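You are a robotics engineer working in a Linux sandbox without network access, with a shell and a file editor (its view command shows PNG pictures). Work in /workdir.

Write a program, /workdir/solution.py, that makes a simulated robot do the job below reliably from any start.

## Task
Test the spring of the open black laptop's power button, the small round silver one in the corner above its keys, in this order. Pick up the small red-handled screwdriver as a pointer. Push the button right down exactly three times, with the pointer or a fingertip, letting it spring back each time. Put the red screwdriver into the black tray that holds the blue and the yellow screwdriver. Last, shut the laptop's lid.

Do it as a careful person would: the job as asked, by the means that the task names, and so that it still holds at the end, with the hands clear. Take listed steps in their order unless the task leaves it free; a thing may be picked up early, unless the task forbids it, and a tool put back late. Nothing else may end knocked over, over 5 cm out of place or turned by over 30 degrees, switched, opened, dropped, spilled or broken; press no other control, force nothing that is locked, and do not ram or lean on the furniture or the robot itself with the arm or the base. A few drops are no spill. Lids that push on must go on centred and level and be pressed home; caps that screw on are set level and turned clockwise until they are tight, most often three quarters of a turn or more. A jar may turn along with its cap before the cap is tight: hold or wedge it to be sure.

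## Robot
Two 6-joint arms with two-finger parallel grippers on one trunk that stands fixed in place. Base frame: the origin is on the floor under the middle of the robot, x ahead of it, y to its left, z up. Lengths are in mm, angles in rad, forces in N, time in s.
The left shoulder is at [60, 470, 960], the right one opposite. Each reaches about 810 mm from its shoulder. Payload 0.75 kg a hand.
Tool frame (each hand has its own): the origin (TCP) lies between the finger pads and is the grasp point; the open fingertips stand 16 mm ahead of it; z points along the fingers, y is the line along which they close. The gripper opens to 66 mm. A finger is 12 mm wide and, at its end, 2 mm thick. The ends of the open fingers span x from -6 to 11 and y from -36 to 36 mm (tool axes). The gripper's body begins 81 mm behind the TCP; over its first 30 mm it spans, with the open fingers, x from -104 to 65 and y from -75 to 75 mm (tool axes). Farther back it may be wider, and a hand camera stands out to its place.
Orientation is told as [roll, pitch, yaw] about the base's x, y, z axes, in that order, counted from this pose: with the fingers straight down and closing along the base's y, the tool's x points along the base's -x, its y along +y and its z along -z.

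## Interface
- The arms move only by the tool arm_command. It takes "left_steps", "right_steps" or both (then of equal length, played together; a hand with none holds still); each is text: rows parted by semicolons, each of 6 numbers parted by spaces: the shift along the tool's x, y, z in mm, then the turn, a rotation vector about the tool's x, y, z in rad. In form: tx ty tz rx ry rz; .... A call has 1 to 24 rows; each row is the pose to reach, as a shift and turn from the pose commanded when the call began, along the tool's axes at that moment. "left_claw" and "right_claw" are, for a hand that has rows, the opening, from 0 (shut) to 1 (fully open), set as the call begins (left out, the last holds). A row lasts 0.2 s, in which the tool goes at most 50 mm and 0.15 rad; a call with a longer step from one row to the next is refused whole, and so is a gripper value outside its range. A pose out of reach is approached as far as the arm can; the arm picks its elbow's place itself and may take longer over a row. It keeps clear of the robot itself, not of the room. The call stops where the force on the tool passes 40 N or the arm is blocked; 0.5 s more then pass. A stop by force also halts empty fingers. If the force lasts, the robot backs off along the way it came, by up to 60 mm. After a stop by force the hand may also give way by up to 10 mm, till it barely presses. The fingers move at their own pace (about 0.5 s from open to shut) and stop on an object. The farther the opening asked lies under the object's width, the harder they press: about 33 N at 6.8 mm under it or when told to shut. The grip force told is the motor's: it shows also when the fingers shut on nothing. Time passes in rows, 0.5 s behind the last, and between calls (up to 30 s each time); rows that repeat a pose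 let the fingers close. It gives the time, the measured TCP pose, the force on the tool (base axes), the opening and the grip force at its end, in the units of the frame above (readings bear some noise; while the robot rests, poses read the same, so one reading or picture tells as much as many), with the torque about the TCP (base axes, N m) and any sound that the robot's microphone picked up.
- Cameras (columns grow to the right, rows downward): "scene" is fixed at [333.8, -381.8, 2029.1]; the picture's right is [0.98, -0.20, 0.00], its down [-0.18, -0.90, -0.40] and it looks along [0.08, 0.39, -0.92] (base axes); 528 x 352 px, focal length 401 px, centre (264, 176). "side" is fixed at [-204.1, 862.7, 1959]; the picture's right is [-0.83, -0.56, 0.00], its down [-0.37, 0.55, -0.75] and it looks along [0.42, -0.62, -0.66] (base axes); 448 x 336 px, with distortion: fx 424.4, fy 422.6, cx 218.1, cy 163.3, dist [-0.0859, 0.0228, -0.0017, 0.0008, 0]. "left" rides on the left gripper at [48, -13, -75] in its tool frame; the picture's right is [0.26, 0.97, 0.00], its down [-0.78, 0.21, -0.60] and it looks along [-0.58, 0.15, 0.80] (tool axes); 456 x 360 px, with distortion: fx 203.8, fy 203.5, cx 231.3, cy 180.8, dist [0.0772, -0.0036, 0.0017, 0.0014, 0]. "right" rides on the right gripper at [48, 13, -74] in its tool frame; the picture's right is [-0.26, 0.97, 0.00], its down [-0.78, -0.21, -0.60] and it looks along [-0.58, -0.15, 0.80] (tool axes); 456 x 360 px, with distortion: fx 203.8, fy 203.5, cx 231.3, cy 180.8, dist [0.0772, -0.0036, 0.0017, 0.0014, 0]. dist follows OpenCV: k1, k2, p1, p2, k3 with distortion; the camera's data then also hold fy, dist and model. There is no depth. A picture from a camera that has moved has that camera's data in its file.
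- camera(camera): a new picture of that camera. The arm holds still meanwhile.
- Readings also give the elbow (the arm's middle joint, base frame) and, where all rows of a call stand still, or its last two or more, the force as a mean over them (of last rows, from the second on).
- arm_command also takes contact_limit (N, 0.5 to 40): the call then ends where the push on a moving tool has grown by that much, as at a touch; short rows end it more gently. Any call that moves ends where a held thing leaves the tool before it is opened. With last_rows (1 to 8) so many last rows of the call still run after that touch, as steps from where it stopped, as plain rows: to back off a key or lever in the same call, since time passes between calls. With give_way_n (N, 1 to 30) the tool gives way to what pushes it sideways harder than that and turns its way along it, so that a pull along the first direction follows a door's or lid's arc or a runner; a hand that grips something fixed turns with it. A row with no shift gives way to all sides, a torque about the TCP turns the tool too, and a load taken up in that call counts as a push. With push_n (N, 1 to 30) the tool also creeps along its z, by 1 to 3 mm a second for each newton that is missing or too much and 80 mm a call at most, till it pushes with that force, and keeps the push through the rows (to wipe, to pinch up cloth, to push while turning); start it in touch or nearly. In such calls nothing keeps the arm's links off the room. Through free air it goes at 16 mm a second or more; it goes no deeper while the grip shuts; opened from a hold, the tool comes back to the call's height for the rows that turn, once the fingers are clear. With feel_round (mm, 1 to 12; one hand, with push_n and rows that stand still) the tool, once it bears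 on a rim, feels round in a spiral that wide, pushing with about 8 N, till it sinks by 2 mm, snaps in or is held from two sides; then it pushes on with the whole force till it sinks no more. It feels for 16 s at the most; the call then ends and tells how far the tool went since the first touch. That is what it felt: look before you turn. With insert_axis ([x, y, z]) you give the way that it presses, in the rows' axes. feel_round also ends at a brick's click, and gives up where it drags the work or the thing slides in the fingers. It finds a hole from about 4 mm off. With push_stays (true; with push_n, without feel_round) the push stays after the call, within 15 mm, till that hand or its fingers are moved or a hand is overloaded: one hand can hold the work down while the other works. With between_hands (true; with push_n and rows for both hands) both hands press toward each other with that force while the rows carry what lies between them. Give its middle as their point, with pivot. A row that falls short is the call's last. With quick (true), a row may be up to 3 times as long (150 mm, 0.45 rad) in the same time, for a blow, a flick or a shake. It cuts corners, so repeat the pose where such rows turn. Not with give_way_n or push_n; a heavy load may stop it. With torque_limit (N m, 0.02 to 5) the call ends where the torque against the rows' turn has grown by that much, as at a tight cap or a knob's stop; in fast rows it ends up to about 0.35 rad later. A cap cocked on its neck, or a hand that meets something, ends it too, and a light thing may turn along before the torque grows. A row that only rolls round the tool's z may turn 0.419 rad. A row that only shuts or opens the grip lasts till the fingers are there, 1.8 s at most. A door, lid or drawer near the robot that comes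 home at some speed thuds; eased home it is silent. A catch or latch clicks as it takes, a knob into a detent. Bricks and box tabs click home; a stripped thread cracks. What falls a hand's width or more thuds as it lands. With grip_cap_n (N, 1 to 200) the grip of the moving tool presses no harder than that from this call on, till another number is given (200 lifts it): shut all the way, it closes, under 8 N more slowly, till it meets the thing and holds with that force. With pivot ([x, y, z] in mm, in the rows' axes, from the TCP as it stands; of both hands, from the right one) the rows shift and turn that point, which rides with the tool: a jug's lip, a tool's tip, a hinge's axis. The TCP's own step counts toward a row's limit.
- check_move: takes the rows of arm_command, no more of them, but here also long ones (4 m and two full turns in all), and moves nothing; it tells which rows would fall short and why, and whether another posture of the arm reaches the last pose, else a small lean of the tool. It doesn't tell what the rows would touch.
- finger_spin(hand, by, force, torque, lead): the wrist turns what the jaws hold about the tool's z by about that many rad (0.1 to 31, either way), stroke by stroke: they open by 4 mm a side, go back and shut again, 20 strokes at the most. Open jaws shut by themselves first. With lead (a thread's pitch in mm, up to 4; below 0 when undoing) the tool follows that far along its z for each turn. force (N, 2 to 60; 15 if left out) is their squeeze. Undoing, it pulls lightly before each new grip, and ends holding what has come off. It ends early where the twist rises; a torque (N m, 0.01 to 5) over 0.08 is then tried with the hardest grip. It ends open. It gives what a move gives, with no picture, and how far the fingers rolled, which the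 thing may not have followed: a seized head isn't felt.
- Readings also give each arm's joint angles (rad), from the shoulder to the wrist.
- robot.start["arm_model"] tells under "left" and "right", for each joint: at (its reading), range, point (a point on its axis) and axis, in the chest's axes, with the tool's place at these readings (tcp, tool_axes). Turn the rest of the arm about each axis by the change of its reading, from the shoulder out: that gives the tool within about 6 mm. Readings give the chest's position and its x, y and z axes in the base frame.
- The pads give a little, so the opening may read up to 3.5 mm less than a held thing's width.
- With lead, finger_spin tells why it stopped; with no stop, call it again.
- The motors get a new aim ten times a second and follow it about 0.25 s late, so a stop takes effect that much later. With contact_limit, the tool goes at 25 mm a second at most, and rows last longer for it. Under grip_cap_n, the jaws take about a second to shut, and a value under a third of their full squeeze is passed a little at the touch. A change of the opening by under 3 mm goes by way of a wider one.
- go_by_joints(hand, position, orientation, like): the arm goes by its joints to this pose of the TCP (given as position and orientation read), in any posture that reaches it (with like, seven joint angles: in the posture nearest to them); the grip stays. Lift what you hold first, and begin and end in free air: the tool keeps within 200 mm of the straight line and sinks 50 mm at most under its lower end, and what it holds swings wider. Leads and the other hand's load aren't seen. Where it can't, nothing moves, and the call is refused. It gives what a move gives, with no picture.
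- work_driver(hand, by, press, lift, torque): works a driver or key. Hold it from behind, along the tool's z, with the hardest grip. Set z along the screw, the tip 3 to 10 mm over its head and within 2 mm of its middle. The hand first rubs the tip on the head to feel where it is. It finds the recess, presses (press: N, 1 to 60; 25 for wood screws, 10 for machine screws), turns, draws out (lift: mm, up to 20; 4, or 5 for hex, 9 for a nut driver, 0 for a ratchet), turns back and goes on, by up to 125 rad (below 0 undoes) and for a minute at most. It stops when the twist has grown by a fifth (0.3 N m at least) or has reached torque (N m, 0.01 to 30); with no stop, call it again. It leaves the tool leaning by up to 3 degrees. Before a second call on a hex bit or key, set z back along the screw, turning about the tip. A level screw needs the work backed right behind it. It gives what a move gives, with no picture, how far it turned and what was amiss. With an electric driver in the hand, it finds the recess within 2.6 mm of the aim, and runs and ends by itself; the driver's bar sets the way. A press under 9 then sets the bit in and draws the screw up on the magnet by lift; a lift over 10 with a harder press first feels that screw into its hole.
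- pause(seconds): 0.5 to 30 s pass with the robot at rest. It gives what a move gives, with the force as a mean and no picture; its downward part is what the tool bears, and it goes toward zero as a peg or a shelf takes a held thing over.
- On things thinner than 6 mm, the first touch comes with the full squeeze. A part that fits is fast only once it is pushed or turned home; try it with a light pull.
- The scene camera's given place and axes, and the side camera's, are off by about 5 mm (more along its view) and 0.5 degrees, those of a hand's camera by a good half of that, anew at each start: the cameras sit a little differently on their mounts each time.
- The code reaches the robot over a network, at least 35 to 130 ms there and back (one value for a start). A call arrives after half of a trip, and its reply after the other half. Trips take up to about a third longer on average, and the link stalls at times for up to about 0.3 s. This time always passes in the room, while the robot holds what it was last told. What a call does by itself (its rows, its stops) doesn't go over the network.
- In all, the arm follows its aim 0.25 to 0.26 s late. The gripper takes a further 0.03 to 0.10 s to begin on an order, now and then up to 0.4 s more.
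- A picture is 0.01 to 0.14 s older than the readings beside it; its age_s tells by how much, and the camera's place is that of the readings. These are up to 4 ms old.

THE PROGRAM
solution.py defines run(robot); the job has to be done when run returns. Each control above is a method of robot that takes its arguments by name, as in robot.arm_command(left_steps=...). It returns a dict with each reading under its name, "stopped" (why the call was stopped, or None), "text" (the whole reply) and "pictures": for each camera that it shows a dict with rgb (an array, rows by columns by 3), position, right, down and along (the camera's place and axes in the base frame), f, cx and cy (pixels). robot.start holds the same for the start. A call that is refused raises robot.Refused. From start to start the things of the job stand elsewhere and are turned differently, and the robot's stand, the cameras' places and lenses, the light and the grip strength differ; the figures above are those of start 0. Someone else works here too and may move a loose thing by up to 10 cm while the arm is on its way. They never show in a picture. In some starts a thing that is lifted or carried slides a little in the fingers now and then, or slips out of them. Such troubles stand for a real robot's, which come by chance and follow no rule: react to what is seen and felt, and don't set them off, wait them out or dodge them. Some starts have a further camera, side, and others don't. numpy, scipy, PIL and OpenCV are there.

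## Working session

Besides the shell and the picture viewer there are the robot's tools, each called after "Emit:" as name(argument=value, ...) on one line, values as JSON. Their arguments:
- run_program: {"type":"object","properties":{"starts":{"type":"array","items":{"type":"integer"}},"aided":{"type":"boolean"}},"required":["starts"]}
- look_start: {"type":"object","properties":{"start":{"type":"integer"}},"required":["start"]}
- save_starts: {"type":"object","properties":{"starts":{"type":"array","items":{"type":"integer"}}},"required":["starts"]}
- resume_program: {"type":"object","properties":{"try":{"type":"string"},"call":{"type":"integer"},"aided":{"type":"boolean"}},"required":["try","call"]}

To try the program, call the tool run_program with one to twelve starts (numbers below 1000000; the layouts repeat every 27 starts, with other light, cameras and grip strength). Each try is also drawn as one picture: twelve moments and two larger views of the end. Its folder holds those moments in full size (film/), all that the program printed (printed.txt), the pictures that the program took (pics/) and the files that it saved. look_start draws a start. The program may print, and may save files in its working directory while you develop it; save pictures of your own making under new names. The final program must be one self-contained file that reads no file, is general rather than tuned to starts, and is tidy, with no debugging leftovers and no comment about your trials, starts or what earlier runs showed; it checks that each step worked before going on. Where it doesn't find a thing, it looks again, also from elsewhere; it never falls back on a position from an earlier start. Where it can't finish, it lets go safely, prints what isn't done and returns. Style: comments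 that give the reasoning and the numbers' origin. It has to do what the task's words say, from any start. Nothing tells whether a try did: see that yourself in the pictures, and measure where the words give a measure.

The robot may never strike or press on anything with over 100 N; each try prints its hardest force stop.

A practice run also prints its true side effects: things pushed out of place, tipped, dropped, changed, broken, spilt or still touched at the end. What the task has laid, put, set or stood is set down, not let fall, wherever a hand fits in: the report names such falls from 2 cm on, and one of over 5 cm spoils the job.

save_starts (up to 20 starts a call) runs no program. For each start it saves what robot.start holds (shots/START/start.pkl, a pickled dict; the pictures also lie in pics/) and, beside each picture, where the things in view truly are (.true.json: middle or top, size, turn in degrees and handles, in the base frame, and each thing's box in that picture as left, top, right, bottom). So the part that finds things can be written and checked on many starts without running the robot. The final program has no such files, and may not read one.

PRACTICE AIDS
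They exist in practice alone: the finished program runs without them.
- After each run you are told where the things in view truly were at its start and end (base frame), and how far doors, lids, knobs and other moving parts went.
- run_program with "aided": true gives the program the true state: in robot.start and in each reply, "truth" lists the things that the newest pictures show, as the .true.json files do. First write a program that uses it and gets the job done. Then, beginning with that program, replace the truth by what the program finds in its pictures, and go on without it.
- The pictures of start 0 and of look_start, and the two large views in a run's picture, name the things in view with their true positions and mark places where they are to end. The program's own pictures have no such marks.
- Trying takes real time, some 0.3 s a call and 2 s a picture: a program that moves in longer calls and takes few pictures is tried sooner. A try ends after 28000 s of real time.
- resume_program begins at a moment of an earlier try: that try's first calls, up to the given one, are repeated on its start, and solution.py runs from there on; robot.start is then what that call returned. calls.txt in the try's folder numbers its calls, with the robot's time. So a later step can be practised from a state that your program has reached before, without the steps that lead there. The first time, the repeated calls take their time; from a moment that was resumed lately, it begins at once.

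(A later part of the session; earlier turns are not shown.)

Emit:
run_program(starts=[54,56,57,58,60,62,64,66,68,73,74,76], aided=true)

```text
start 54: the program ran to its end; ended at 265 s after 111 calls; force stops 0; side effects: none; picture: runs/025_start54/film.png
truly, at the start (base frame, mm): precision screwdriver middle [631.0, -293.0, 887.0], turned -150.0 degrees; screwdriver tray top [544.0, -124.0, 884.0], turned 95.0 degrees; laptop lid middle [533.0, 200.0, 1017.0], turned to 85.3 degrees (shut 0.0, open 120.0); edge connector strip middle [498.0, 391.0, 881.0], turned -114.0 degrees; scrubbing brush middle [497.0, 700.0, 922.0], turned 0.0 degrees; memory board middle [589.0, 441.0, 881.0], turned 2.0 degrees; laptop middle [434.0, 193.0, 894.0], turned -86.0 degrees; plastic offcut middle [453.0, -174.0, 922.0], turned 40.0 degrees; coax socket middle [638.0, 420.0, 885.0], turned -76.0 degrees
truly, at the end (base frame, mm): precision screwdriver middle [543.0, -150.0, 891.0], turned 92.0 degrees; screwdriver tray top [543.0, -128.0, 884.0], turned 96.0 degrees; laptop lid middle [432.0, 192.0, 912.0], turned to -0.0 degrees (shut 0.0, open 120.0); edge connector strip middle [498.0, 391.0, 881.0], turned -114.0 degrees; scrubbing brush middle [497.0, 700.0, 922.0], turned 0.0 degrees; memory board middle [589.0, 441.0, 881.0], turned 2.0 degrees; laptop middle [434.0, 192.0, 894.0], turned -87.0 degrees; plastic offcut middle [453.0, -177.0, 922.0], turned 40.0 degrees; coax socket middle [638.0, 420.0, 885.0], turned -76.0 degrees; coax socket middle [653.0, 399.0, 885.0], turned -76.0 degrees; coax socket middle [660.0, 438.0, 885.0], turned -38.0 degrees; coax socket middle [668.0, 419.0, 885.0], turned -22.0 degrees; coax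 socket middle [689.0, 460.0, 885.0], turned -140.0 degrees
truly, parts that move: laptop lid turns from 0 (shut) to 120 (open) degrees: 85.3 at the start, -0 to 85.3 on the way, -0 at the end; laptop power button slides from 0 (shut) to 1 (open) mm: -0 at the start, -0 to 1.1 on the way, -0 at the end; disk eraser switch turns from -22 (shut) to 22 (open) degrees: -22 at the start, -22 to -22 on the way, -22 at the end
All done.

start 56: the program ran to its end; ended at 208 s after 83 calls; force stops 0; side effects: none; picture: runs/025_start56/film.png
truly, at the start (base frame, mm): precision screwdriver middle [557.0, -410.0, 887.0], turned 110.0 degrees; screwdriver tray top [436.0, -208.0, 884.0], turned 72.0 degrees; laptop lid middle [483.0, 100.0, 1017.0], turned to 85.3 degrees (shut 0.0, open 120.0); scrubbing brush middle [447.0, 600.0, 922.0], turned 0.0 degrees; plastic offcut middle [333.0, -219.0, 922.0], turned 17.0 degrees; edge connector strip middle [448.0, 291.0, 881.0], turned -114.0 degrees; vice jaw middle [360.0, 790.0, 950.0], slid to 0.0 (shut 0.0, open 80.0); precision screwdriver middle [431.0, -221.0, 891.0], turned 69.0 degrees; memory board middle [539.0, 341.0, 881.0], turned 2.0 degrees; vice screw bar middle [285.0, 790.0, 926.0], turned to 0.0 degrees (shut 0.0, open -200.0); screwdriver tray middle [436.0, -208.0, 900.0], turned 69.0 degrees; precision screwdriver middle [450.0, -173.0, 891.0], turned 69.0 degrees; coax socket middle [610.0, 338.0, 885.0], turned -38.0 degrees; coax socket middle [618.0, 319.0, 885.0], turned -22.0 degrees; board fragment middle [650.0, -500.0, 884.0], turned -90.0 degrees; coax socket middle [639.0, 360.0, 885.0], turned -140.0 degrees
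truly, at the end (base frame, mm): precision screwdriver middle [437.0, -197.0, 891.0], turned -111.0 degrees; screwdriver tray top [436.0, -208.0, 884.0], turned 72.0 degrees; laptop lid middle [382.0, 92.0, 912.0], turned to -0.0 degrees (shut 0.0, open 120.0); scrubbing brush middle [447.0, 600.0, 922.0], turned 0.0 degrees; plastic offcut middle [333.0, -219.0, 922.0], turned 17.0 degrees; edge connector strip middle [448.0, 291.0, 881.0], turned -114.0 degrees; memory board middle [539.0, 341.0, 881.0], turned 2.0 degrees; precision screwdriver middle [431.0, -221.0, 891.0], turned 69.0 degrees; vice jaw middle [360.0, 790.0, 950.0], slid to 0.0 (shut 0.0, open 80.0); screwdriver tray middle [436.0, -208.0, 900.0], turned 69.0 degrees; vice screw bar middle [285.0, 790.0, 926.0], turned to 0.0 degrees (shut 0.0, open -200.0); precision screwdriver middle [450.0, -173.0, 891.0], turned 69.0 degrees; coax socket middle [610.0, 338.0, 885.0], turned -38.0 degrees; coax socket middle [618.0, 319.0, 885.0], turned -22.0 degrees; coax socket middle [639.0, 360.0, 885.0], turned -140.0 degrees; board fragment middle [650.0, -500.0, 884.0], turned -90.0 degrees
truly, parts that move: laptop lid turns from 0 (shut) to 120 (open) degrees: 85.3 at the start, -0 to 85.3 on the way, -0 at the end; vice jaw slides from 0 (shut) to 80 (open) mm: 0 at the start, 0 to 0 on the way, 0 at the end; vice screw bar turns from 0 (shut) to -200 (open) degrees: 0 at the start, 0 to 0 on the way, 0 at the end; laptop power button slides from 0 (shut) to 1 (open) mm: -0 at the start, -0 to 1.1 on the way, -0 at the end
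All done.

start 57: the program ran to its end; ended at 241 s after 97 calls; force stops 0; side effects: none; picture: runs/025_start57/film.png
truly, at the start (base frame, mm): precision screwdriver middle [669.0, -384.0, 887.0], turned 23.0 degrees; screwdriver tray top [469.0, -250.0, 884.0], turned 110.0 degrees; laptop lid middle [483.0, 50.0, 1017.0], turned to 85.3 degrees (shut 0.0, open 120.0); scrubbing brush middle [447.0, 550.0, 922.0], turned 0.0 degrees; plastic offcut middle [394.0, -322.0, 922.0], turned 55.0 degrees; vice jaw middle [360.0, 740.0, 950.0], slid to 0.0 (shut 0.0, open 80.0); vice screw bar middle [285.0, 740.0, 926.0], turned to 0.0 degrees (shut 0.0, open -200.0); precision screwdriver middle [473.0, -263.0, 891.0], turned 106.0 degrees; screwdriver tray middle [469.0, -250.0, 900.0], turned 106.0 degrees; precision screwdriver middle [458.0, -214.0, 891.0], turned 106.0 degrees; edge connector strip middle [448.0, 241.0, 881.0], turned -114.0 degrees; memory board middle [539.0, 291.0, 881.0], turned 2.0 degrees; spray bottle trigger middle [595.0, 748.0, 1105.0], turned to -0.0 degrees (shut 0.0, open 20.0); coax socket middle [588.0, 270.0, 885.0], turned -76.0 degrees; antenna lead middle [392.0, -137.0, 870.0]
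truly, at the end (base frame, mm): precision screwdriver middle [465.0, -240.0, 891.0], turned 105.0 degrees; screwdriver tray top [470.0, -254.0, 884.0], turned 110.0 degrees; laptop lid middle [382.0, 42.0, 912.0], turned to -0.0 degrees (shut 0.0, open 120.0); scrubbing brush middle [447.0, 550.0, 922.0], turned 0.0 degrees; plastic offcut middle [395.0, -325.0, 922.0], turned 55.0 degrees; vice jaw middle [360.0, 740.0, 950.0], slid to 0.0 (shut 0.0, open 80.0); vice screw bar middle [285.0, 740.0, 926.0], turned to 0.0 degrees (shut 0.0, open -200.0); precision screwdriver middle [472.0, -261.0, 891.0], turned 107.0 degrees; screwdriver tray middle [470.0, -254.0, 900.0], turned 107.0 degrees; edge connector strip middle [448.0, 241.0, 881.0], turned -114.0 degrees; precision screwdriver middle [457.0, -209.0, 891.0], turned 107.0 degrees; memory board middle [539.0, 291.0, 881.0], turned 2.0 degrees; spray bottle trigger middle [595.0, 748.0, 1105.0], turned to -0.0 degrees (shut 0.0, open 20.0); coax socket middle [588.0, 270.0, 885.0], turned -76.0 degrees; antenna lead middle [392.0, -137.0, 870.0]; antenna lead middle [412.0, -143.0, 868.0]
truly, parts that move: laptop lid turns from 0 (shut) to 120 (open) degrees: 85.3 at the start, -0 to 85.3 on the way, -0 at the end; vice jaw slides from 0 (shut) to 80 (open) mm: 0 at the start, 0 to 0 on the way, 0 at the end; vice screw bar turns from 0 (shut) to -200 (open) degrees: 0 at the start, 0 to 0 on the way, 0 at the end; spray bottle trigger turns from 0 (shut) to 20 (open) degrees: -0 at the start, -0 to -0 on the way, -0 at the end; laptop power button slides from 0 (shut) to 1 (open) mm: -0 at the start, -0 to 1.1 on the way, -0 at the end
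All done.

start 58: the program ran to its end; ended at 251 s after 103 calls; force stops 0; side effects: none; picture: runs/025_start58/film.png
truly, at the start (base frame, mm): precision screwdriver middle [705.0, -350.0, 887.0], turned 44.0 degrees; screwdriver tray top [532.0, -191.0, 884.0], turned -90.0 degrees; laptop lid middle [533.0, 100.0, 1017.0], turned to 85.3 degrees (shut 0.0, open 120.0); scrubbing brush middle [497.0, 600.0, 922.0], turned 0.0 degrees; vice screw bar middle [335.0, 790.0, 926.0], turned to 0.0 degrees (shut 0.0, open -200.0); vice jaw middle [410.0, 790.0, 950.0], slid to 0.0 (shut 0.0, open 80.0); memory board middle [589.0, 341.0, 881.0], turned 2.0 degrees; precision screwdriver middle [530.0, -229.0, 891.0], turned -93.0 degrees
truly, at the end (base frame, mm): precision screwdriver middle [533.0, -201.0, 891.0], turned 87.0 degrees; screwdriver tray top [532.0, -191.0, 884.0], turned -90.0 degrees; laptop lid middle [432.0, 92.0, 912.0], turned to -0.0 degrees (shut 0.0, open 120.0); scrubbing brush middle [497.0, 600.0, 922.0], turned 0.0 degrees; vice screw bar middle [335.0, 790.0, 926.0], turned to 0.0 degrees (shut 0.0, open -200.0); vice jaw middle [410.0, 790.0, 950.0], slid to 0.0 (shut 0.0, open 80.0); memory board middle [589.0, 341.0, 881.0], turned 2.0 degrees; precision screwdriver middle [530.0, -229.0, 891.0], turned -93.0 degrees; screwdriver tray middle [532.0, -191.0, 900.0], turned -93.0 degrees; coax socket middle [638.0, 320.0, 885.0], turned -76.0 degrees; coax socket middle [660.0, 338.0, 885.0], turned -38.0 degrees; precision screwdriver middle [533.0, -177.0, 891.0], turned -93.0 degrees
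truly, parts that move: laptop lid turns from 0 (shut) to 120 (open) degrees: 85.3 at the start, -0 to 85.3 on the way, -0 at the end; vice screw bar turns from 0 (shut) to -200 (open) degrees: 0 at the start, 0 to 0 on the way, 0 at the end; vice jaw slides from 0 (shut) to 80 (open) mm: 0 at the start, 0 to 0 on the way, 0 at the end; laptop power button slides from 0 (shut) to 1 (open) mm: -0 at the start, -0 to 1.1 on the way, -0 at the end; disk eraser switch turns from -22 (shut) to 22 (open) degrees: -22 at the start, -22 to -22 on the way, -22 at the end; erase button slides from 0 (shut) to 3 (open) mm: -0 at the start, -0 to -0 on the way, -0 at the end
All done.

start 60: the program ran to its end; ended at 286 s after 110 calls; force stops 0; side effects: none; picture: runs/025_start60/film.png
truly, at the start (base frame, mm): precision screwdriver middle [508.0, -284.0, 887.0], turned -48.0 degrees; screwdriver tray top [482.0, -141.0, 884.0], turned -90.0 degrees; laptop lid middle [483.0, 150.0, 1017.0], turned to 85.3 degrees (shut 0.0, open 120.0); scrubbing brush middle [447.0, 650.0, 922.0], turned 0.0 degrees; memory board middle [539.0, 391.0, 881.0], turned 2.0 degrees; coax socket middle [588.0, 370.0, 885.0], turned -76.0 degrees; coax socket middle [610.0, 388.0, 885.0], turned -38.0 degrees; coax socket middle [603.0, 349.0, 885.0], turned -76.0 degrees; laptop middle [384.0, 143.0, 894.0], turned -86.0 degrees; coax socket middle [618.0, 369.0, 885.0], turned -22.0 degrees; vice jaw middle [360.0, 840.0, 950.0], slid to 0.0 (shut 0.0, open 80.0); coax socket middle [639.0, 410.0, 885.0], turned -140.0 degrees; vice screw bar middle [285.0, 840.0, 926.0], turned to 0.0 degrees (shut 0.0, open -200.0); plastic offcut middle [653.0, 405.0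, 891.0], turned -76.0 degrees; precision screwdriver middle [480.0, -179.0, 891.0], turned -93.0 degrees; board fragment middle [650.0, -450.0, 884.0], turned -90.0 degrees
truly, at the end (base frame, mm): precision screwdriver middle [479.0, -146.0, 891.0], turned -94.0 degrees; screwdriver tray top [483.0, -137.0, 884.0], turned -91.0 degrees; laptop lid middle [382.0, 141.0, 912.0], turned to -0.0 degrees (shut 0.0, open 120.0); scrubbing brush middle [447.0, 650.0, 922.0], turned 0.0 degrees; memory board middle [539.0, 391.0, 881.0], turned 2.0 degrees; coax socket middle [588.0, 370.0, 885.0], turned -76.0 degrees; coax socket middle [610.0, 388.0, 885.0], turned -38.0 degrees; coax socket middle [603.0, 349.0, 885.0], turned -76.0 degrees; coax socket middle [618.0, 369.0, 885.0], turned -22.0 degrees; laptop middle [384.0, 141.0, 894.0], turned -87.0 degrees; coax socket middle [639.0, 410.0, 885.0], turned -140.0 degrees; vice jaw middle [360.0, 840.0, 950.0], slid to 0.0 (shut 0.0, open 80.0); plastic offcut middle [653.0, 405.0, 891.0], turned -76.0 degrees; vice screw bar middle [285.0, 840.0, 926.0], turned to 0.0 degrees (shut 0.0, open -200.0); board fragment middle [650.0, -450.0, 884.0], turned -90.0 degrees; precision screwdriver middle [480.0, -177.0, 891.0], turned -94.0 degrees
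truly, parts that move: laptop lid turns from 0 (shut) to 120 (open) degrees: 85.3 at the start, -0 to 85.6 on the way, -0 at the end; vice jaw slides from 0 (shut) to 80 (open) mm: 0 at the start, 0 to 0 on the way, 0 at the end; vice screw bar turns from 0 (shut) to -200 (open) degrees: 0 at the start, 0 to 0 on the way, 0 at the end; disk eraser switch turns from -22 (shut) to 22 (open) degrees: -22 at the start, -22 to -22 on the way, -22 at the end; laptop power button slides from 0 (shut) to 1 (open) mm: -0 at the start, -0 to 1.1 on the way, -0 at the end
All done.

start 62: the program ran to its end; ended at 240 s after 91 calls; force stops 0; side effects: none; picture: runs/025_start62/film.png
truly, at the start (base frame, mm): precision screwdriver middle [544.0, -474.0, 887.0], turned -66.0 degrees; screwdriver tray top [497.0, -279.0, 884.0], turned -85.0 degrees; laptop lid middle [533.0, 50.0, 1017.0], turned to 85.3 degrees (shut 0.0, open 120.0); scrubbing brush middle [497.0, 550.0, 922.0], turned 0.0 degrees; vice screw bar middle [335.0, 740.0, 926.0], turned to 0.0 degrees (shut 0.0, open -200.0); vice jaw middle [410.0, 740.0, 950.0], slid to 0.0 (shut 0.0, open 80.0); screwdriver tray middle [497.0, -279.0, 900.0], turned -88.0 degrees; precision screwdriver middle [498.0, -317.0, 891.0], turned -88.0 degrees; precision screwdriver middle [497.0, -265.0, 891.0], turned -88.0 degrees; memory board middle [589.0, 291.0, 881.0], turned 2.0 degrees; plastic offcut middle [588.0, -229.0, 922.0], turned -140.0 degrees; spray bottle trigger middle [645.0, 748.0, 1105.0], turned to -0.0 degrees (shut 0.0, open 20.0)
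truly, at the end (base frame, mm): precision screwdriver middle [496.0, -292.0, 891.0], turned -89.0 degrees; screwdriver tray top [497.0, -281.0, 884.0], turned -86.0 degrees; laptop lid middle [431.0, 42.0, 912.0], turned to -0.0 degrees (shut 0.0, open 120.0); scrubbing brush middle [497.0, 550.0, 922.0], turned 0.0 degrees; vice screw bar middle [335.0, 740.0, 926.0], turned to 0.0 degrees (shut 0.0, open -200.0); vice jaw middle [410.0, 740.0, 950.0], slid to 0.0 (shut 0.0, open 80.0); precision screwdriver middle [498.0, -328.0, 891.0], turned 91.0 degrees; screwdriver tray middle [497.0, -281.0, 900.0], turned -89.0 degrees; precision screwdriver middle [496.0, -264.0, 891.0], turned -84.0 degrees; memory board middle [589.0, 291.0, 881.0], turned 2.0 degrees; plastic offcut middle [588.0, -232.0, 922.0], turned -140.0 degrees; antenna lead middle [442.0, -136.0, 870.0]; antenna lead middle [462.0, -142.0, 868.0]; spray bottle trigger middle [645.0, 748.0, 1105.0], turned to -0.0 degrees (shut 0.0, open 20.0); coax socket middle [638.0, 270.0, 885.0], turned -76.0 degrees
truly, parts that move: laptop lid turns from 0 (shut) to 120 (open) degrees: 85.3 at the start, -0 to 85.3 on the way, -0 at the end; vice screw bar turns from 0 (shut) to -200 (open) degrees: 0 at the start, 0 to 0 on the way, 0 at the end; vice jaw slides from 0 (shut) to 80 (open) mm: 0 at the start, 0 to 0 on the way, 0 at the end; spray bottle trigger turns from 0 (shut) to 20 (open) degrees: -0 at the start, -0 to -0 on the way, -0 at the end; laptop power button slides from 0 (shut) to 1 (open) mm: -0 at the start, -0 to 1.1 on the way, -0 at the end
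All done.

start 64: the program ran to its end; ended at 249 s after 98 calls; force stops 0; side effects: none; picture: runs/025_start64/film.png
truly, at the start (base frame, mm): precision screwdriver middle [459.0, -247.0, 887.0], turned 17.0 degrees; screwdriver tray top [532.0, -91.0, 884.0], turned -90.0 degrees; laptop lid middle [533.0, 200.0, 1017.0], turned to 85.3 degrees (shut 0.0, open 120.0); edge connector strip middle [498.0, 391.0, 881.0], turned -114.0 degrees; scrubbing brush middle [497.0, 700.0, 922.0], turned 0.0 degrees; memory board middle [589.0, 441.0, 881.0], turned 2.0 degrees; laptop middle [434.0, 193.0, 894.0], turned -86.0 degrees; coax socket middle [638.0, 420.0, 885.0], turned -76.0 degrees
truly, at the end (base frame, mm): precision screwdriver middle [530.0, -100.0, 891.0], turned -94.0 degrees; screwdriver tray top [531.0, -95.0, 884.0], turned -90.0 degrees; laptop lid middle [432.0, 192.0, 912.0], turned to -0.0 degrees (shut 0.0, open 120.0); edge connector strip middle [498.0, 391.0, 881.0], turned -114.0 degrees; scrubbing brush middle [497.0, 700.0, 922.0], turned 0.0 degrees; memory board middle [589.0, 441.0, 881.0], turned 2.0 degrees; laptop middle [434.0, 192.0, 894.0], turned -87.0 degrees; coax socket middle [638.0, 420.0, 885.0], turned -76.0 degrees; coax socket middle [653.0, 399.0, 885.0], turned -76.0 degrees; coax socket middle [660.0, 438.0, 885.0], turned -38.0 degrees; coax socket middle [668.0, 419.0, 885.0], turned -22.0 degrees; coax socket middle [689.0, 460.0, 885.0], turned -140.0 degrees
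truly, parts that move: laptop lid turns from 0 (shut) to 120 (open) degrees: 85.3 at the start, -0 to 85.3 on the way, -0 at the end; laptop power button slides from 0 (shut) to 1 (open) mm: -0 at the start, -0 to 1.1 on the way, -0 at the end; disk eraser switch turns from -22 (shut) to 22 (open) degrees: -22 at the start, -22 to -22 on the way, -22 at the end
All done.

start 66: the program ran to its end; ended at 258 s after 114 calls; force stops 0; side effects: none; picture: runs/025_start66/film.png
truly, at the start (base frame, mm): precision screwdriver middle [591.0, -378.0, 887.0], turned 16.0 degrees; screwdriver tray top [419.0, -282.0, 884.0], turned -51.0 degrees; laptop lid middle [433.0, 100.0, 1017.0], turned to 85.3 degrees (shut 0.0, open 120.0); scrubbing brush middle [397.0, 600.0, 922.0], turned 0.0 degrees; edge connector strip middle [398.0, 291.0, 881.0], turned -114.0 degrees; screwdriver tray middle [419.0, -282.0, 900.0], turned -55.0 degrees; precision screwdriver middle [441.0, -313.0, 891.0], turned -55.0 degrees; memory board middle [489.0, 341.0, 881.0], turned 2.0 degrees; precision screwdriver middle [411.0, -271.0, 891.0], turned -55.0 degrees; vice jaw middle [310.0, 790.0, 950.0], slid to 0.0 (shut 0.0, open 80.0); coax socket middle [560.0, 338.0, 885.0], turned -38.0 degrees; vice screw bar middle [235.0, 790.0, 926.0], turned to 0.0 degrees (shut 0.0, open -200.0); plastic offcut middle [467.0, -190.0, 922.0], turned -106.0 degrees; board fragment middle [600.0, -500.0, 884.0], turned -90.0 degrees; coax socket middle [568.0, 319.0, 885.0], turned -22.0 degrees; coax socket middle [589.0, 360.0, 885.0], turned -140.0 degrees
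truly, at the end (base frame, mm): precision screwdriver middle [423.0, -289.0, 891.0], turned 124.0 degrees; screwdriver tray top [417.0, -279.0, 884.0], turned -52.0 degrees; laptop lid middle [332.0, 92.0, 912.0], turned to -0.0 degrees (shut 0.0, open 120.0); scrubbing brush middle [397.0, 600.0, 922.0], turned 0.0 degrees; edge connector strip middle [398.0, 291.0, 881.0], turned -114.0 degrees; screwdriver tray middle [417.0, -279.0, 900.0], turned -56.0 degrees; memory board middle [489.0, 341.0, 881.0], turned 2.0 degrees; precision screwdriver middle [445.0, -310.0, 891.0], turned -47.0 degrees; precision screwdriver middle [404.0, -261.0, 891.0], turned 125.0 degrees; vice jaw middle [310.0, 790.0, 950.0], slid to 0.0 (shut 0.0, open 80.0); coax socket middle [560.0, 338.0, 885.0], turned -38.0 degrees; coax socket middle [568.0, 319.0, 885.0], turned -22.0 degrees; coax socket middle [589.0, 360.0, 885.0], turned -140.0 degrees; plastic offcut middle [467.0, -189.0, 922.0], turned -108.0 degrees; board fragment middle [600.0, -500.0, 884.0], turned -90.0 degrees; vice screw bar middle [235.0, 790.0, 926.0], turned to 0.0 degrees (shut 0.0, open -200.0)
truly, parts that move: laptop lid turns from 0 (shut) to 120 (open) degrees: 85.3 at the start, -0 to 85.3 on the way, -0 at the end; vice jaw slides from 0 (shut) to 80 (open) mm: 0 at the start, 0 to 0 on the way, 0 at the end; vice screw bar turns from 0 (shut) to -200 (open) degrees: 0 at the start, 0 to 0 on the way, 0 at the end; disk eraser switch turns from -22 (shut) to 22 (open) degrees: -22 at the start, -22 to -22 on the way, -22 at the end; laptop power button slides from 0 (shut) to 1 (open) mm: -0 at the start, -0 to 1.1 on the way, -0 at the end
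All done.

start 68: the program ran to its end; ended at 220 s after 88 calls; force stops 0; side effects: none; picture: runs/025_start68/film.png
truly, at the start (base frame, mm): precision screwdriver middle [511.0, -308.0, 887.0], turned 29.0 degrees; screwdriver tray top [509.0, -101.0, 884.0], turned 103.0 degrees; laptop lid middle [533.0, 200.0, 1017.0], turned to 85.3 degrees (shut 0.0, open 120.0); edge connector strip middle [498.0, 391.0, 881.0], turned -114.0 degrees; scrubbing brush middle [497.0, 700.0, 922.0], turned 0.0 degrees; memory board middle [589.0, 441.0, 881.0], turned 2.0 degrees; laptop middle [434.0, 193.0, 894.0], turned -86.0 degrees; plastic offcut middle [427.0, -164.0, 922.0], turned 48.0 degrees; coax socket middle [638.0, 420.0, 885.0], turned -76.0 degrees
truly, at the end (base frame, mm): precision screwdriver middle [507.0, -89.0, 891.0], turned 100.0 degrees; screwdriver tray top [509.0, -97.0, 884.0], turned 103.0 degrees; laptop lid middle [432.0, 192.0, 912.0], turned to -0.0 degrees (shut 0.0, open 120.0); edge connector strip middle [498.0, 391.0, 881.0], turned -114.0 degrees; scrubbing brush middle [497.0, 700.0, 922.0], turned 0.0 degrees; memory board middle [589.0, 441.0, 881.0], turned 2.0 degrees; laptop middle [434.0, 192.0, 894.0], turned -87.0 degrees; plastic offcut middle [427.0, -160.0, 922.0], turned 48.0 degrees; coax socket middle [638.0, 420.0, 885.0], turned -76.0 degrees; coax socket middle [653.0, 399.0, 885.0], turned -76.0 degrees; coax socket middle [660.0, 438.0, 885.0], turned -38.0 degrees; coax socket middle [668.0, 419.0, 885.0], turned -22.0 degrees; coax socket middle [689.0, 460.0, 885.0], turned -140.0 degrees
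truly, parts that move: laptop lid turns from 0 (shut) to 120 (open) degrees: 85.3 at the start, -0 to 85.3 on the way, -0 at the end; disk eraser switch turns from -22 (shut) to 22 (open) degrees: -22 at the start, -22 to -22 on the way, -22 at the end; laptop power button slides from 0 (shut) to 1 (open) mm: -0 at the start, -0 to 1.1 on the way, -0 at the end
All done.

start 73: the program ran to its end; ended at 222 s after 87 calls; force stops 0; side effects: none; picture: runs/025_start73/film.png
truly, at the start (base frame, mm): precision screwdriver middle [386.0, -486.0, 887.0], turned -103.0 degrees; laptop power button middle [429.0, -123.0, 906.0], slid to -0.0 (shut 0.0, open 1.0); screwdriver tray top [432.0, -291.0, 884.0], turned -90.0 degrees; laptop lid middle [433.0, 0.0, 1017.0], turned to 85.3 degrees (shut 0.0, open 120.0); scrubbing brush middle [397.0, 500.0, 922.0], turned 0.0 degrees; vice jaw middle [310.0, 690.0, 950.0], slid to 0.0 (shut 0.0, open 80.0); vice screw bar middle [235.0, 690.0, 926.0], turned to 0.0 degrees (shut 0.0, open -200.0); spray bottle trigger middle [545.0, 698.0, 1105.0], turned to -0.0 degrees (shut 0.0, open 20.0); precision screwdriver middle [430.0, -329.0, 891.0], turned -93.0 degrees; screwdriver tray middle [432.0, -291.0, 900.0], turned -93.0 degrees; precision screwdriver middle [433.0, -277.0, 891.0], turned -93.0 degrees; plastic offcut middle [527.0, -249.0, 922.0], turned -145.0 degrees; edge connector strip middle [398.0, 191.0, 881.0], turned -114.0 degrees; antenna lead middle [363.0, -192.0, 868.0]; antenna lead middle [342.0, -187.0, 870.0]; memory board middle [489.0, 241.0, 881.0], turned 2.0 degrees
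truly, at the end (base frame, mm): precision screwdriver middle [428.0, -297.0, 891.0], turned -94.0 degrees; screwdriver tray top [431.0, -293.0, 884.0], turned -90.0 degrees; laptop lid middle [331.0, -8.0, 912.0], turned to -0.0 degrees (shut 0.0, open 120.0); scrubbing brush middle [397.0, 500.0, 922.0], turned 0.0 degrees; vice jaw middle [310.0, 690.0, 950.0], slid to 0.0 (shut 0.0, open 80.0); vice screw bar middle [235.0, 690.0, 926.0], turned to 0.0 degrees (shut 0.0, open -200.0); precision screwdriver middle [429.0, -332.0, 891.0], turned -93.0 degrees; screwdriver tray middle [431.0, -293.0, 900.0], turned -93.0 degrees; spray bottle trigger middle [545.0, 698.0, 1105.0], turned to -0.0 degrees (shut 0.0, open 20.0); precision screwdriver middle [431.0, -252.0, 891.0], turned 92.0 degrees; plastic offcut middle [526.0, -250.0, 922.0], turned -145.0 degrees; edge connector strip middle [398.0, 191.0, 881.0], turned -114.0 degrees; memory board middle [489.0, 241.0, 881.0], turned 2.0 degrees; antenna lead middle [362.0, -192.0, 868.0]; antenna lead middle [342.0, -187.0, 870.0]; board fragment middle [567.0, -293.0, 896.0], turned 131.0 degrees
truly, parts that move: laptop power button slides from 0 (shut) to 1 (open) mm: -0 at the start, -0 to 1.1 on the way, -0 at the end; laptop lid turns from 0 (shut) to 120 (open) degrees: 85.3 at the start, -0 to 85.3 on the way, -0 at the end; vice jaw slides from 0 (shut) to 80 (open) mm: 0 at the start, 0 to 0 on the way, 0 at the end; vice screw bar turns from 0 (shut) to -200 (open) degrees: 0 at the start, 0 to 0 on the way, 0 at the end; spray bottle trigger turns from 0 (shut) to 20 (open) degrees: -0 at the start, -0 to -0 on the way, -0 at the end; disk eraser switch turns from -22 (shut) to 22 (open) degrees: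 -22 at the start, -22 to -22 on the way, -22 at the end
All done.

start 74: the program ran to its end; ended at 200 s after 78 calls; force stops 0; side effects: none; picture: runs/025_start74/film.png
truly, at the start (base frame, mm): precision screwdriver middle [546.0, -345.0, 887.0], turned -113.0 degrees; screwdriver tray top [520.0, -213.0, 884.0], turned -71.0 degrees; laptop lid middle [533.0, 100.0, 1017.0], turned to 85.3 degrees (shut 0.0, open 120.0); scrubbing brush middle [497.0, 600.0, 922.0], turned 0.0 degrees; edge connector strip middle [498.0, 291.0, 881.0], turned -114.0 degrees; vice screw bar middle [335.0, 790.0, 926.0], turned to 0.0 degrees (shut 0.0, open -200.0); vice jaw middle [410.0, 790.0, 950.0], slid to 0.0 (shut 0.0, open 80.0); memory board middle [589.0, 341.0, 881.0], turned 2.0 degrees; screwdriver tray middle [520.0, -213.0, 900.0], turned -75.0 degrees; precision screwdriver middle [530.0, -250.0, 891.0], turned -74.0 degrees
truly, at the end (base frame, mm): precision screwdriver middle [522.0, -225.0, 891.0], turned 105.0 degrees; screwdriver tray top [520.0, -213.0, 884.0], turned -71.0 degrees; laptop lid middle [432.0, 91.0, 912.0], turned to -0.0 degrees (shut 0.0, open 120.0); scrubbing brush middle [497.0, 600.0, 922.0], turned 0.0 degrees; edge connector strip middle [498.0, 291.0, 881.0], turned -114.0 degrees; vice screw bar middle [335.0, 790.0, 926.0], turned to 0.0 degrees (shut 0.0, open -200.0); vice jaw middle [410.0, 790.0, 950.0], slid to 0.0 (shut 0.0, open 80.0); memory board middle [589.0, 341.0, 881.0], turned 2.0 degrees; screwdriver tray middle [520.0, -213.0, 900.0], turned -75.0 degrees; precision screwdriver middle [530.0, -250.0, 891.0], turned -75.0 degrees; coax socket middle [638.0, 320.0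, 885.0], turned -76.0 degrees; precision screwdriver middle [516.0, -200.0, 891.0], turned -75.0 degrees; coax socket middle [660.0, 338.0, 885.0], turned -38.0 degrees
truly, parts that move: laptop lid turns from 0 (shut) to 120 (open) degrees: 85.3 at the start, -0 to 85.3 on the way, -0 at the end; vice screw bar turns from 0 (shut) to -200 (open) degrees: 0 at the start, 0 to 0 on the way, 0 at the end; vice jaw slides from 0 (shut) to 80 (open) mm: 0 at the start, 0 to 0 on the way, 0 at the end; laptop power button slides from 0 (shut) to 1 (open) mm: -0 at the start, -0 to 1.1 on the way, -0 at the end
All done.

start 76: the program ran to its end; ended at 93 s after 23 calls; force stops 0; side effects: none; picture: runs/025_start76/film.png
truly, at the start (base frame, mm): precision screwdriver middle [539.0, -488.0, 887.0], turned -31.0 degrees; screwdriver tray top [376.0, -261.0, 884.0], turned -79.0 degrees; laptop lid middle [433.0, 50.0, 1017.0], turned to 85.3 degrees (shut 0.0, open 120.0); scrubbing brush middle [397.0, 550.0, 922.0], turned 0.0 degrees; precision screwdriver middle [381.0, -299.0, 891.0], turned -82.0 degrees; vice jaw middle [310.0, 740.0, 950.0], slid to 0.0 (shut 0.0, open 80.0); screwdriver tray middle [376.0, -261.0, 900.0], turned -82.0 degrees; vice screw bar middle [235.0, 740.0, 926.0], turned to 0.0 degrees (shut 0.0, open -200.0); precision screwdriver middle [374.0, -247.0, 891.0], turned -82.0 degrees; edge connector strip middle [398.0, 241.0, 881.0], turned -114.0 degrees; spray bottle trigger middle [545.0, 748.0, 1105.0], turned to -0.0 degrees (shut 0.0, open 20.0); memory board middle [489.0, 291.0, 881.0], turned 2.0 degrees; plastic offcut middle [461.0, -202.0, 922.0], turned -134.0 degrees; board fragment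 middle [600.0, -550.0, 884.0], turned -90.0 degrees; board fragment middle [567.0, -243.0, 896.0], turned 131.0 degrees; plastic offcut middle [603.0, 305.0, 891.0], turned -76.0 degrees
truly, at the end (base frame, mm): precision screwdriver middle [539.0, -488.0, 887.0], turned -31.0 degrees; screwdriver tray top [376.0, -261.0, 884.0], turned -79.0 degrees; laptop lid middle [433.0, 50.0, 1017.0], turned to 85.3 degrees (shut 0.0, open 120.0); scrubbing brush middle [397.0, 550.0, 922.0], turned 0.0 degrees; precision screwdriver middle [381.0, -299.0, 891.0], turned -82.0 degrees; vice jaw middle [310.0, 740.0, 950.0], slid to 0.0 (shut 0.0, open 80.0); screwdriver tray middle [376.0, -261.0, 900.0], turned -82.0 degrees; precision screwdriver middle [374.0, -247.0, 891.0], turned -82.0 degrees; vice screw bar middle [235.0, 740.0, 926.0], turned to 0.0 degrees (shut 0.0, open -200.0); edge connector strip middle [398.0, 241.0, 881.0], turned -114.0 degrees; memory board middle [489.0, 291.0, 881.0], turned 2.0 degrees; spray bottle trigger middle [545.0, 748.0, 1105.0], turned to -0.0 degrees (shut 0.0, open 20.0); plastic offcut middle [461.0, -202.0, 922.0], turned -134.0 degrees; board fragment middle [600.0, -550.0, 884.0], turned -90.0 degrees; plastic offcut middle [603.0, 305.0, 891.0], turned -76.0 degrees; board fragment middle [567.0, -243.0, 896.0], turned 131.0 degrees
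truly, parts that move: laptop lid turns from 0 (shut) to 120 (open) degrees: 85.3 at the start, 85.3 to 85.3 on the way, 85.3 at the end; vice jaw slides from 0 (shut) to 80 (open) mm: 0 at the start, 0 to 0 on the way, 0 at the end; vice screw bar turns from 0 (shut) to -200 (open) degrees: 0 at the start, 0 to 0 on the way, 0 at the end; spray bottle trigger turns from 0 (shut) to 20 (open) degrees: -0 at the start, -0 to -0 on the way, -0 at the end; laptop power button slides from 0 (shut) to 1 (open) mm: -0 at the start, -0 to -0 on the way, -0 at the end; disk eraser switch turns from -22 (shut) to 22 (open) degrees: -22 at the start, -22 to -22 on the way, -22 at the end; erase button slides from 0 (shut) to 3 (open) mm: -0 at the start, -0 to -0 on the way, -0 at the end
Stopped: the tray is nowhere to be seen
Not done: 3 presses of the button (0 were heard); the red screwdriver into the tray; shutting the lid
```

```bash
cd /workdir; ls; ls src; wc -l src/*; cat build.sh; ls runs 2>/dev/null | tail -20
```

```text
__pycache__
build.sh
dev
geo.py
ident.py
lv.py
mkresume.py
mont.py
pics
runs
shots
sm.sh
solution.py
src
start0
summ.py
t1.py
t10.py
t11.py
t12.py
t13.py
t14.py
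t15.py
t16.py
t17.py
t18.py
t19.py
t2.py
t20.py
t21.py
t22.py
t3.py
t4.py
t5.py
t6.py
t7.py
t8.py
t9.py
tr.py
truth.py
v
vl.py
a_head.py
b_arm.py
c_room.py
d2_models.py
d_view.py
e_job.py
x_dev.py
y_aided.py
  103 src/a_head.py
  245 src/b_arm.py
   76 src/c_room.py
  158 src/d2_models.py
  207 src/d_view.py
  667 src/e_job.py
   32 src/x_dev.py
   46 src/y_aided.py
 1534 total
#!/bin/bash
cd /workdir
cat src/a_head.py src/b_arm.py src/c_room.py src/d_view.py src/d2_models.py src/e_job.py > /tmp/all.py
if [ "$1" = final ]; then grep -v '#dev$' /tmp/all.py | cat -s > /tmp/final.py; python - <<'PY'
import re
s=open('/tmp/all.py').read()
s=''.join(l for l in s.splitlines(True) if not l.rstrip().endswith('#dev'))
s=re.sub(r'\n\n\n+(    \S)',r'\n\n\1',s); s=re.sub(r'\n{4,}','\n\n\n',s)
open('/workdir/solution.py','w').write(s.rstrip()+'\n')
PY
else cat /tmp/all.py src/x_dev.py > solution.py; fi
python -m py_compile solution.py && wc -l solution.py
024_start45
024_start48
024_start50
024_start51
024_start52
024_start65
024_start67
024_start69
025_start54
025_start56
025_start57
025_start58
025_start60
025_start62
025_start64
025_start66
025_start68
025_start73
025_start74
025_start76
```

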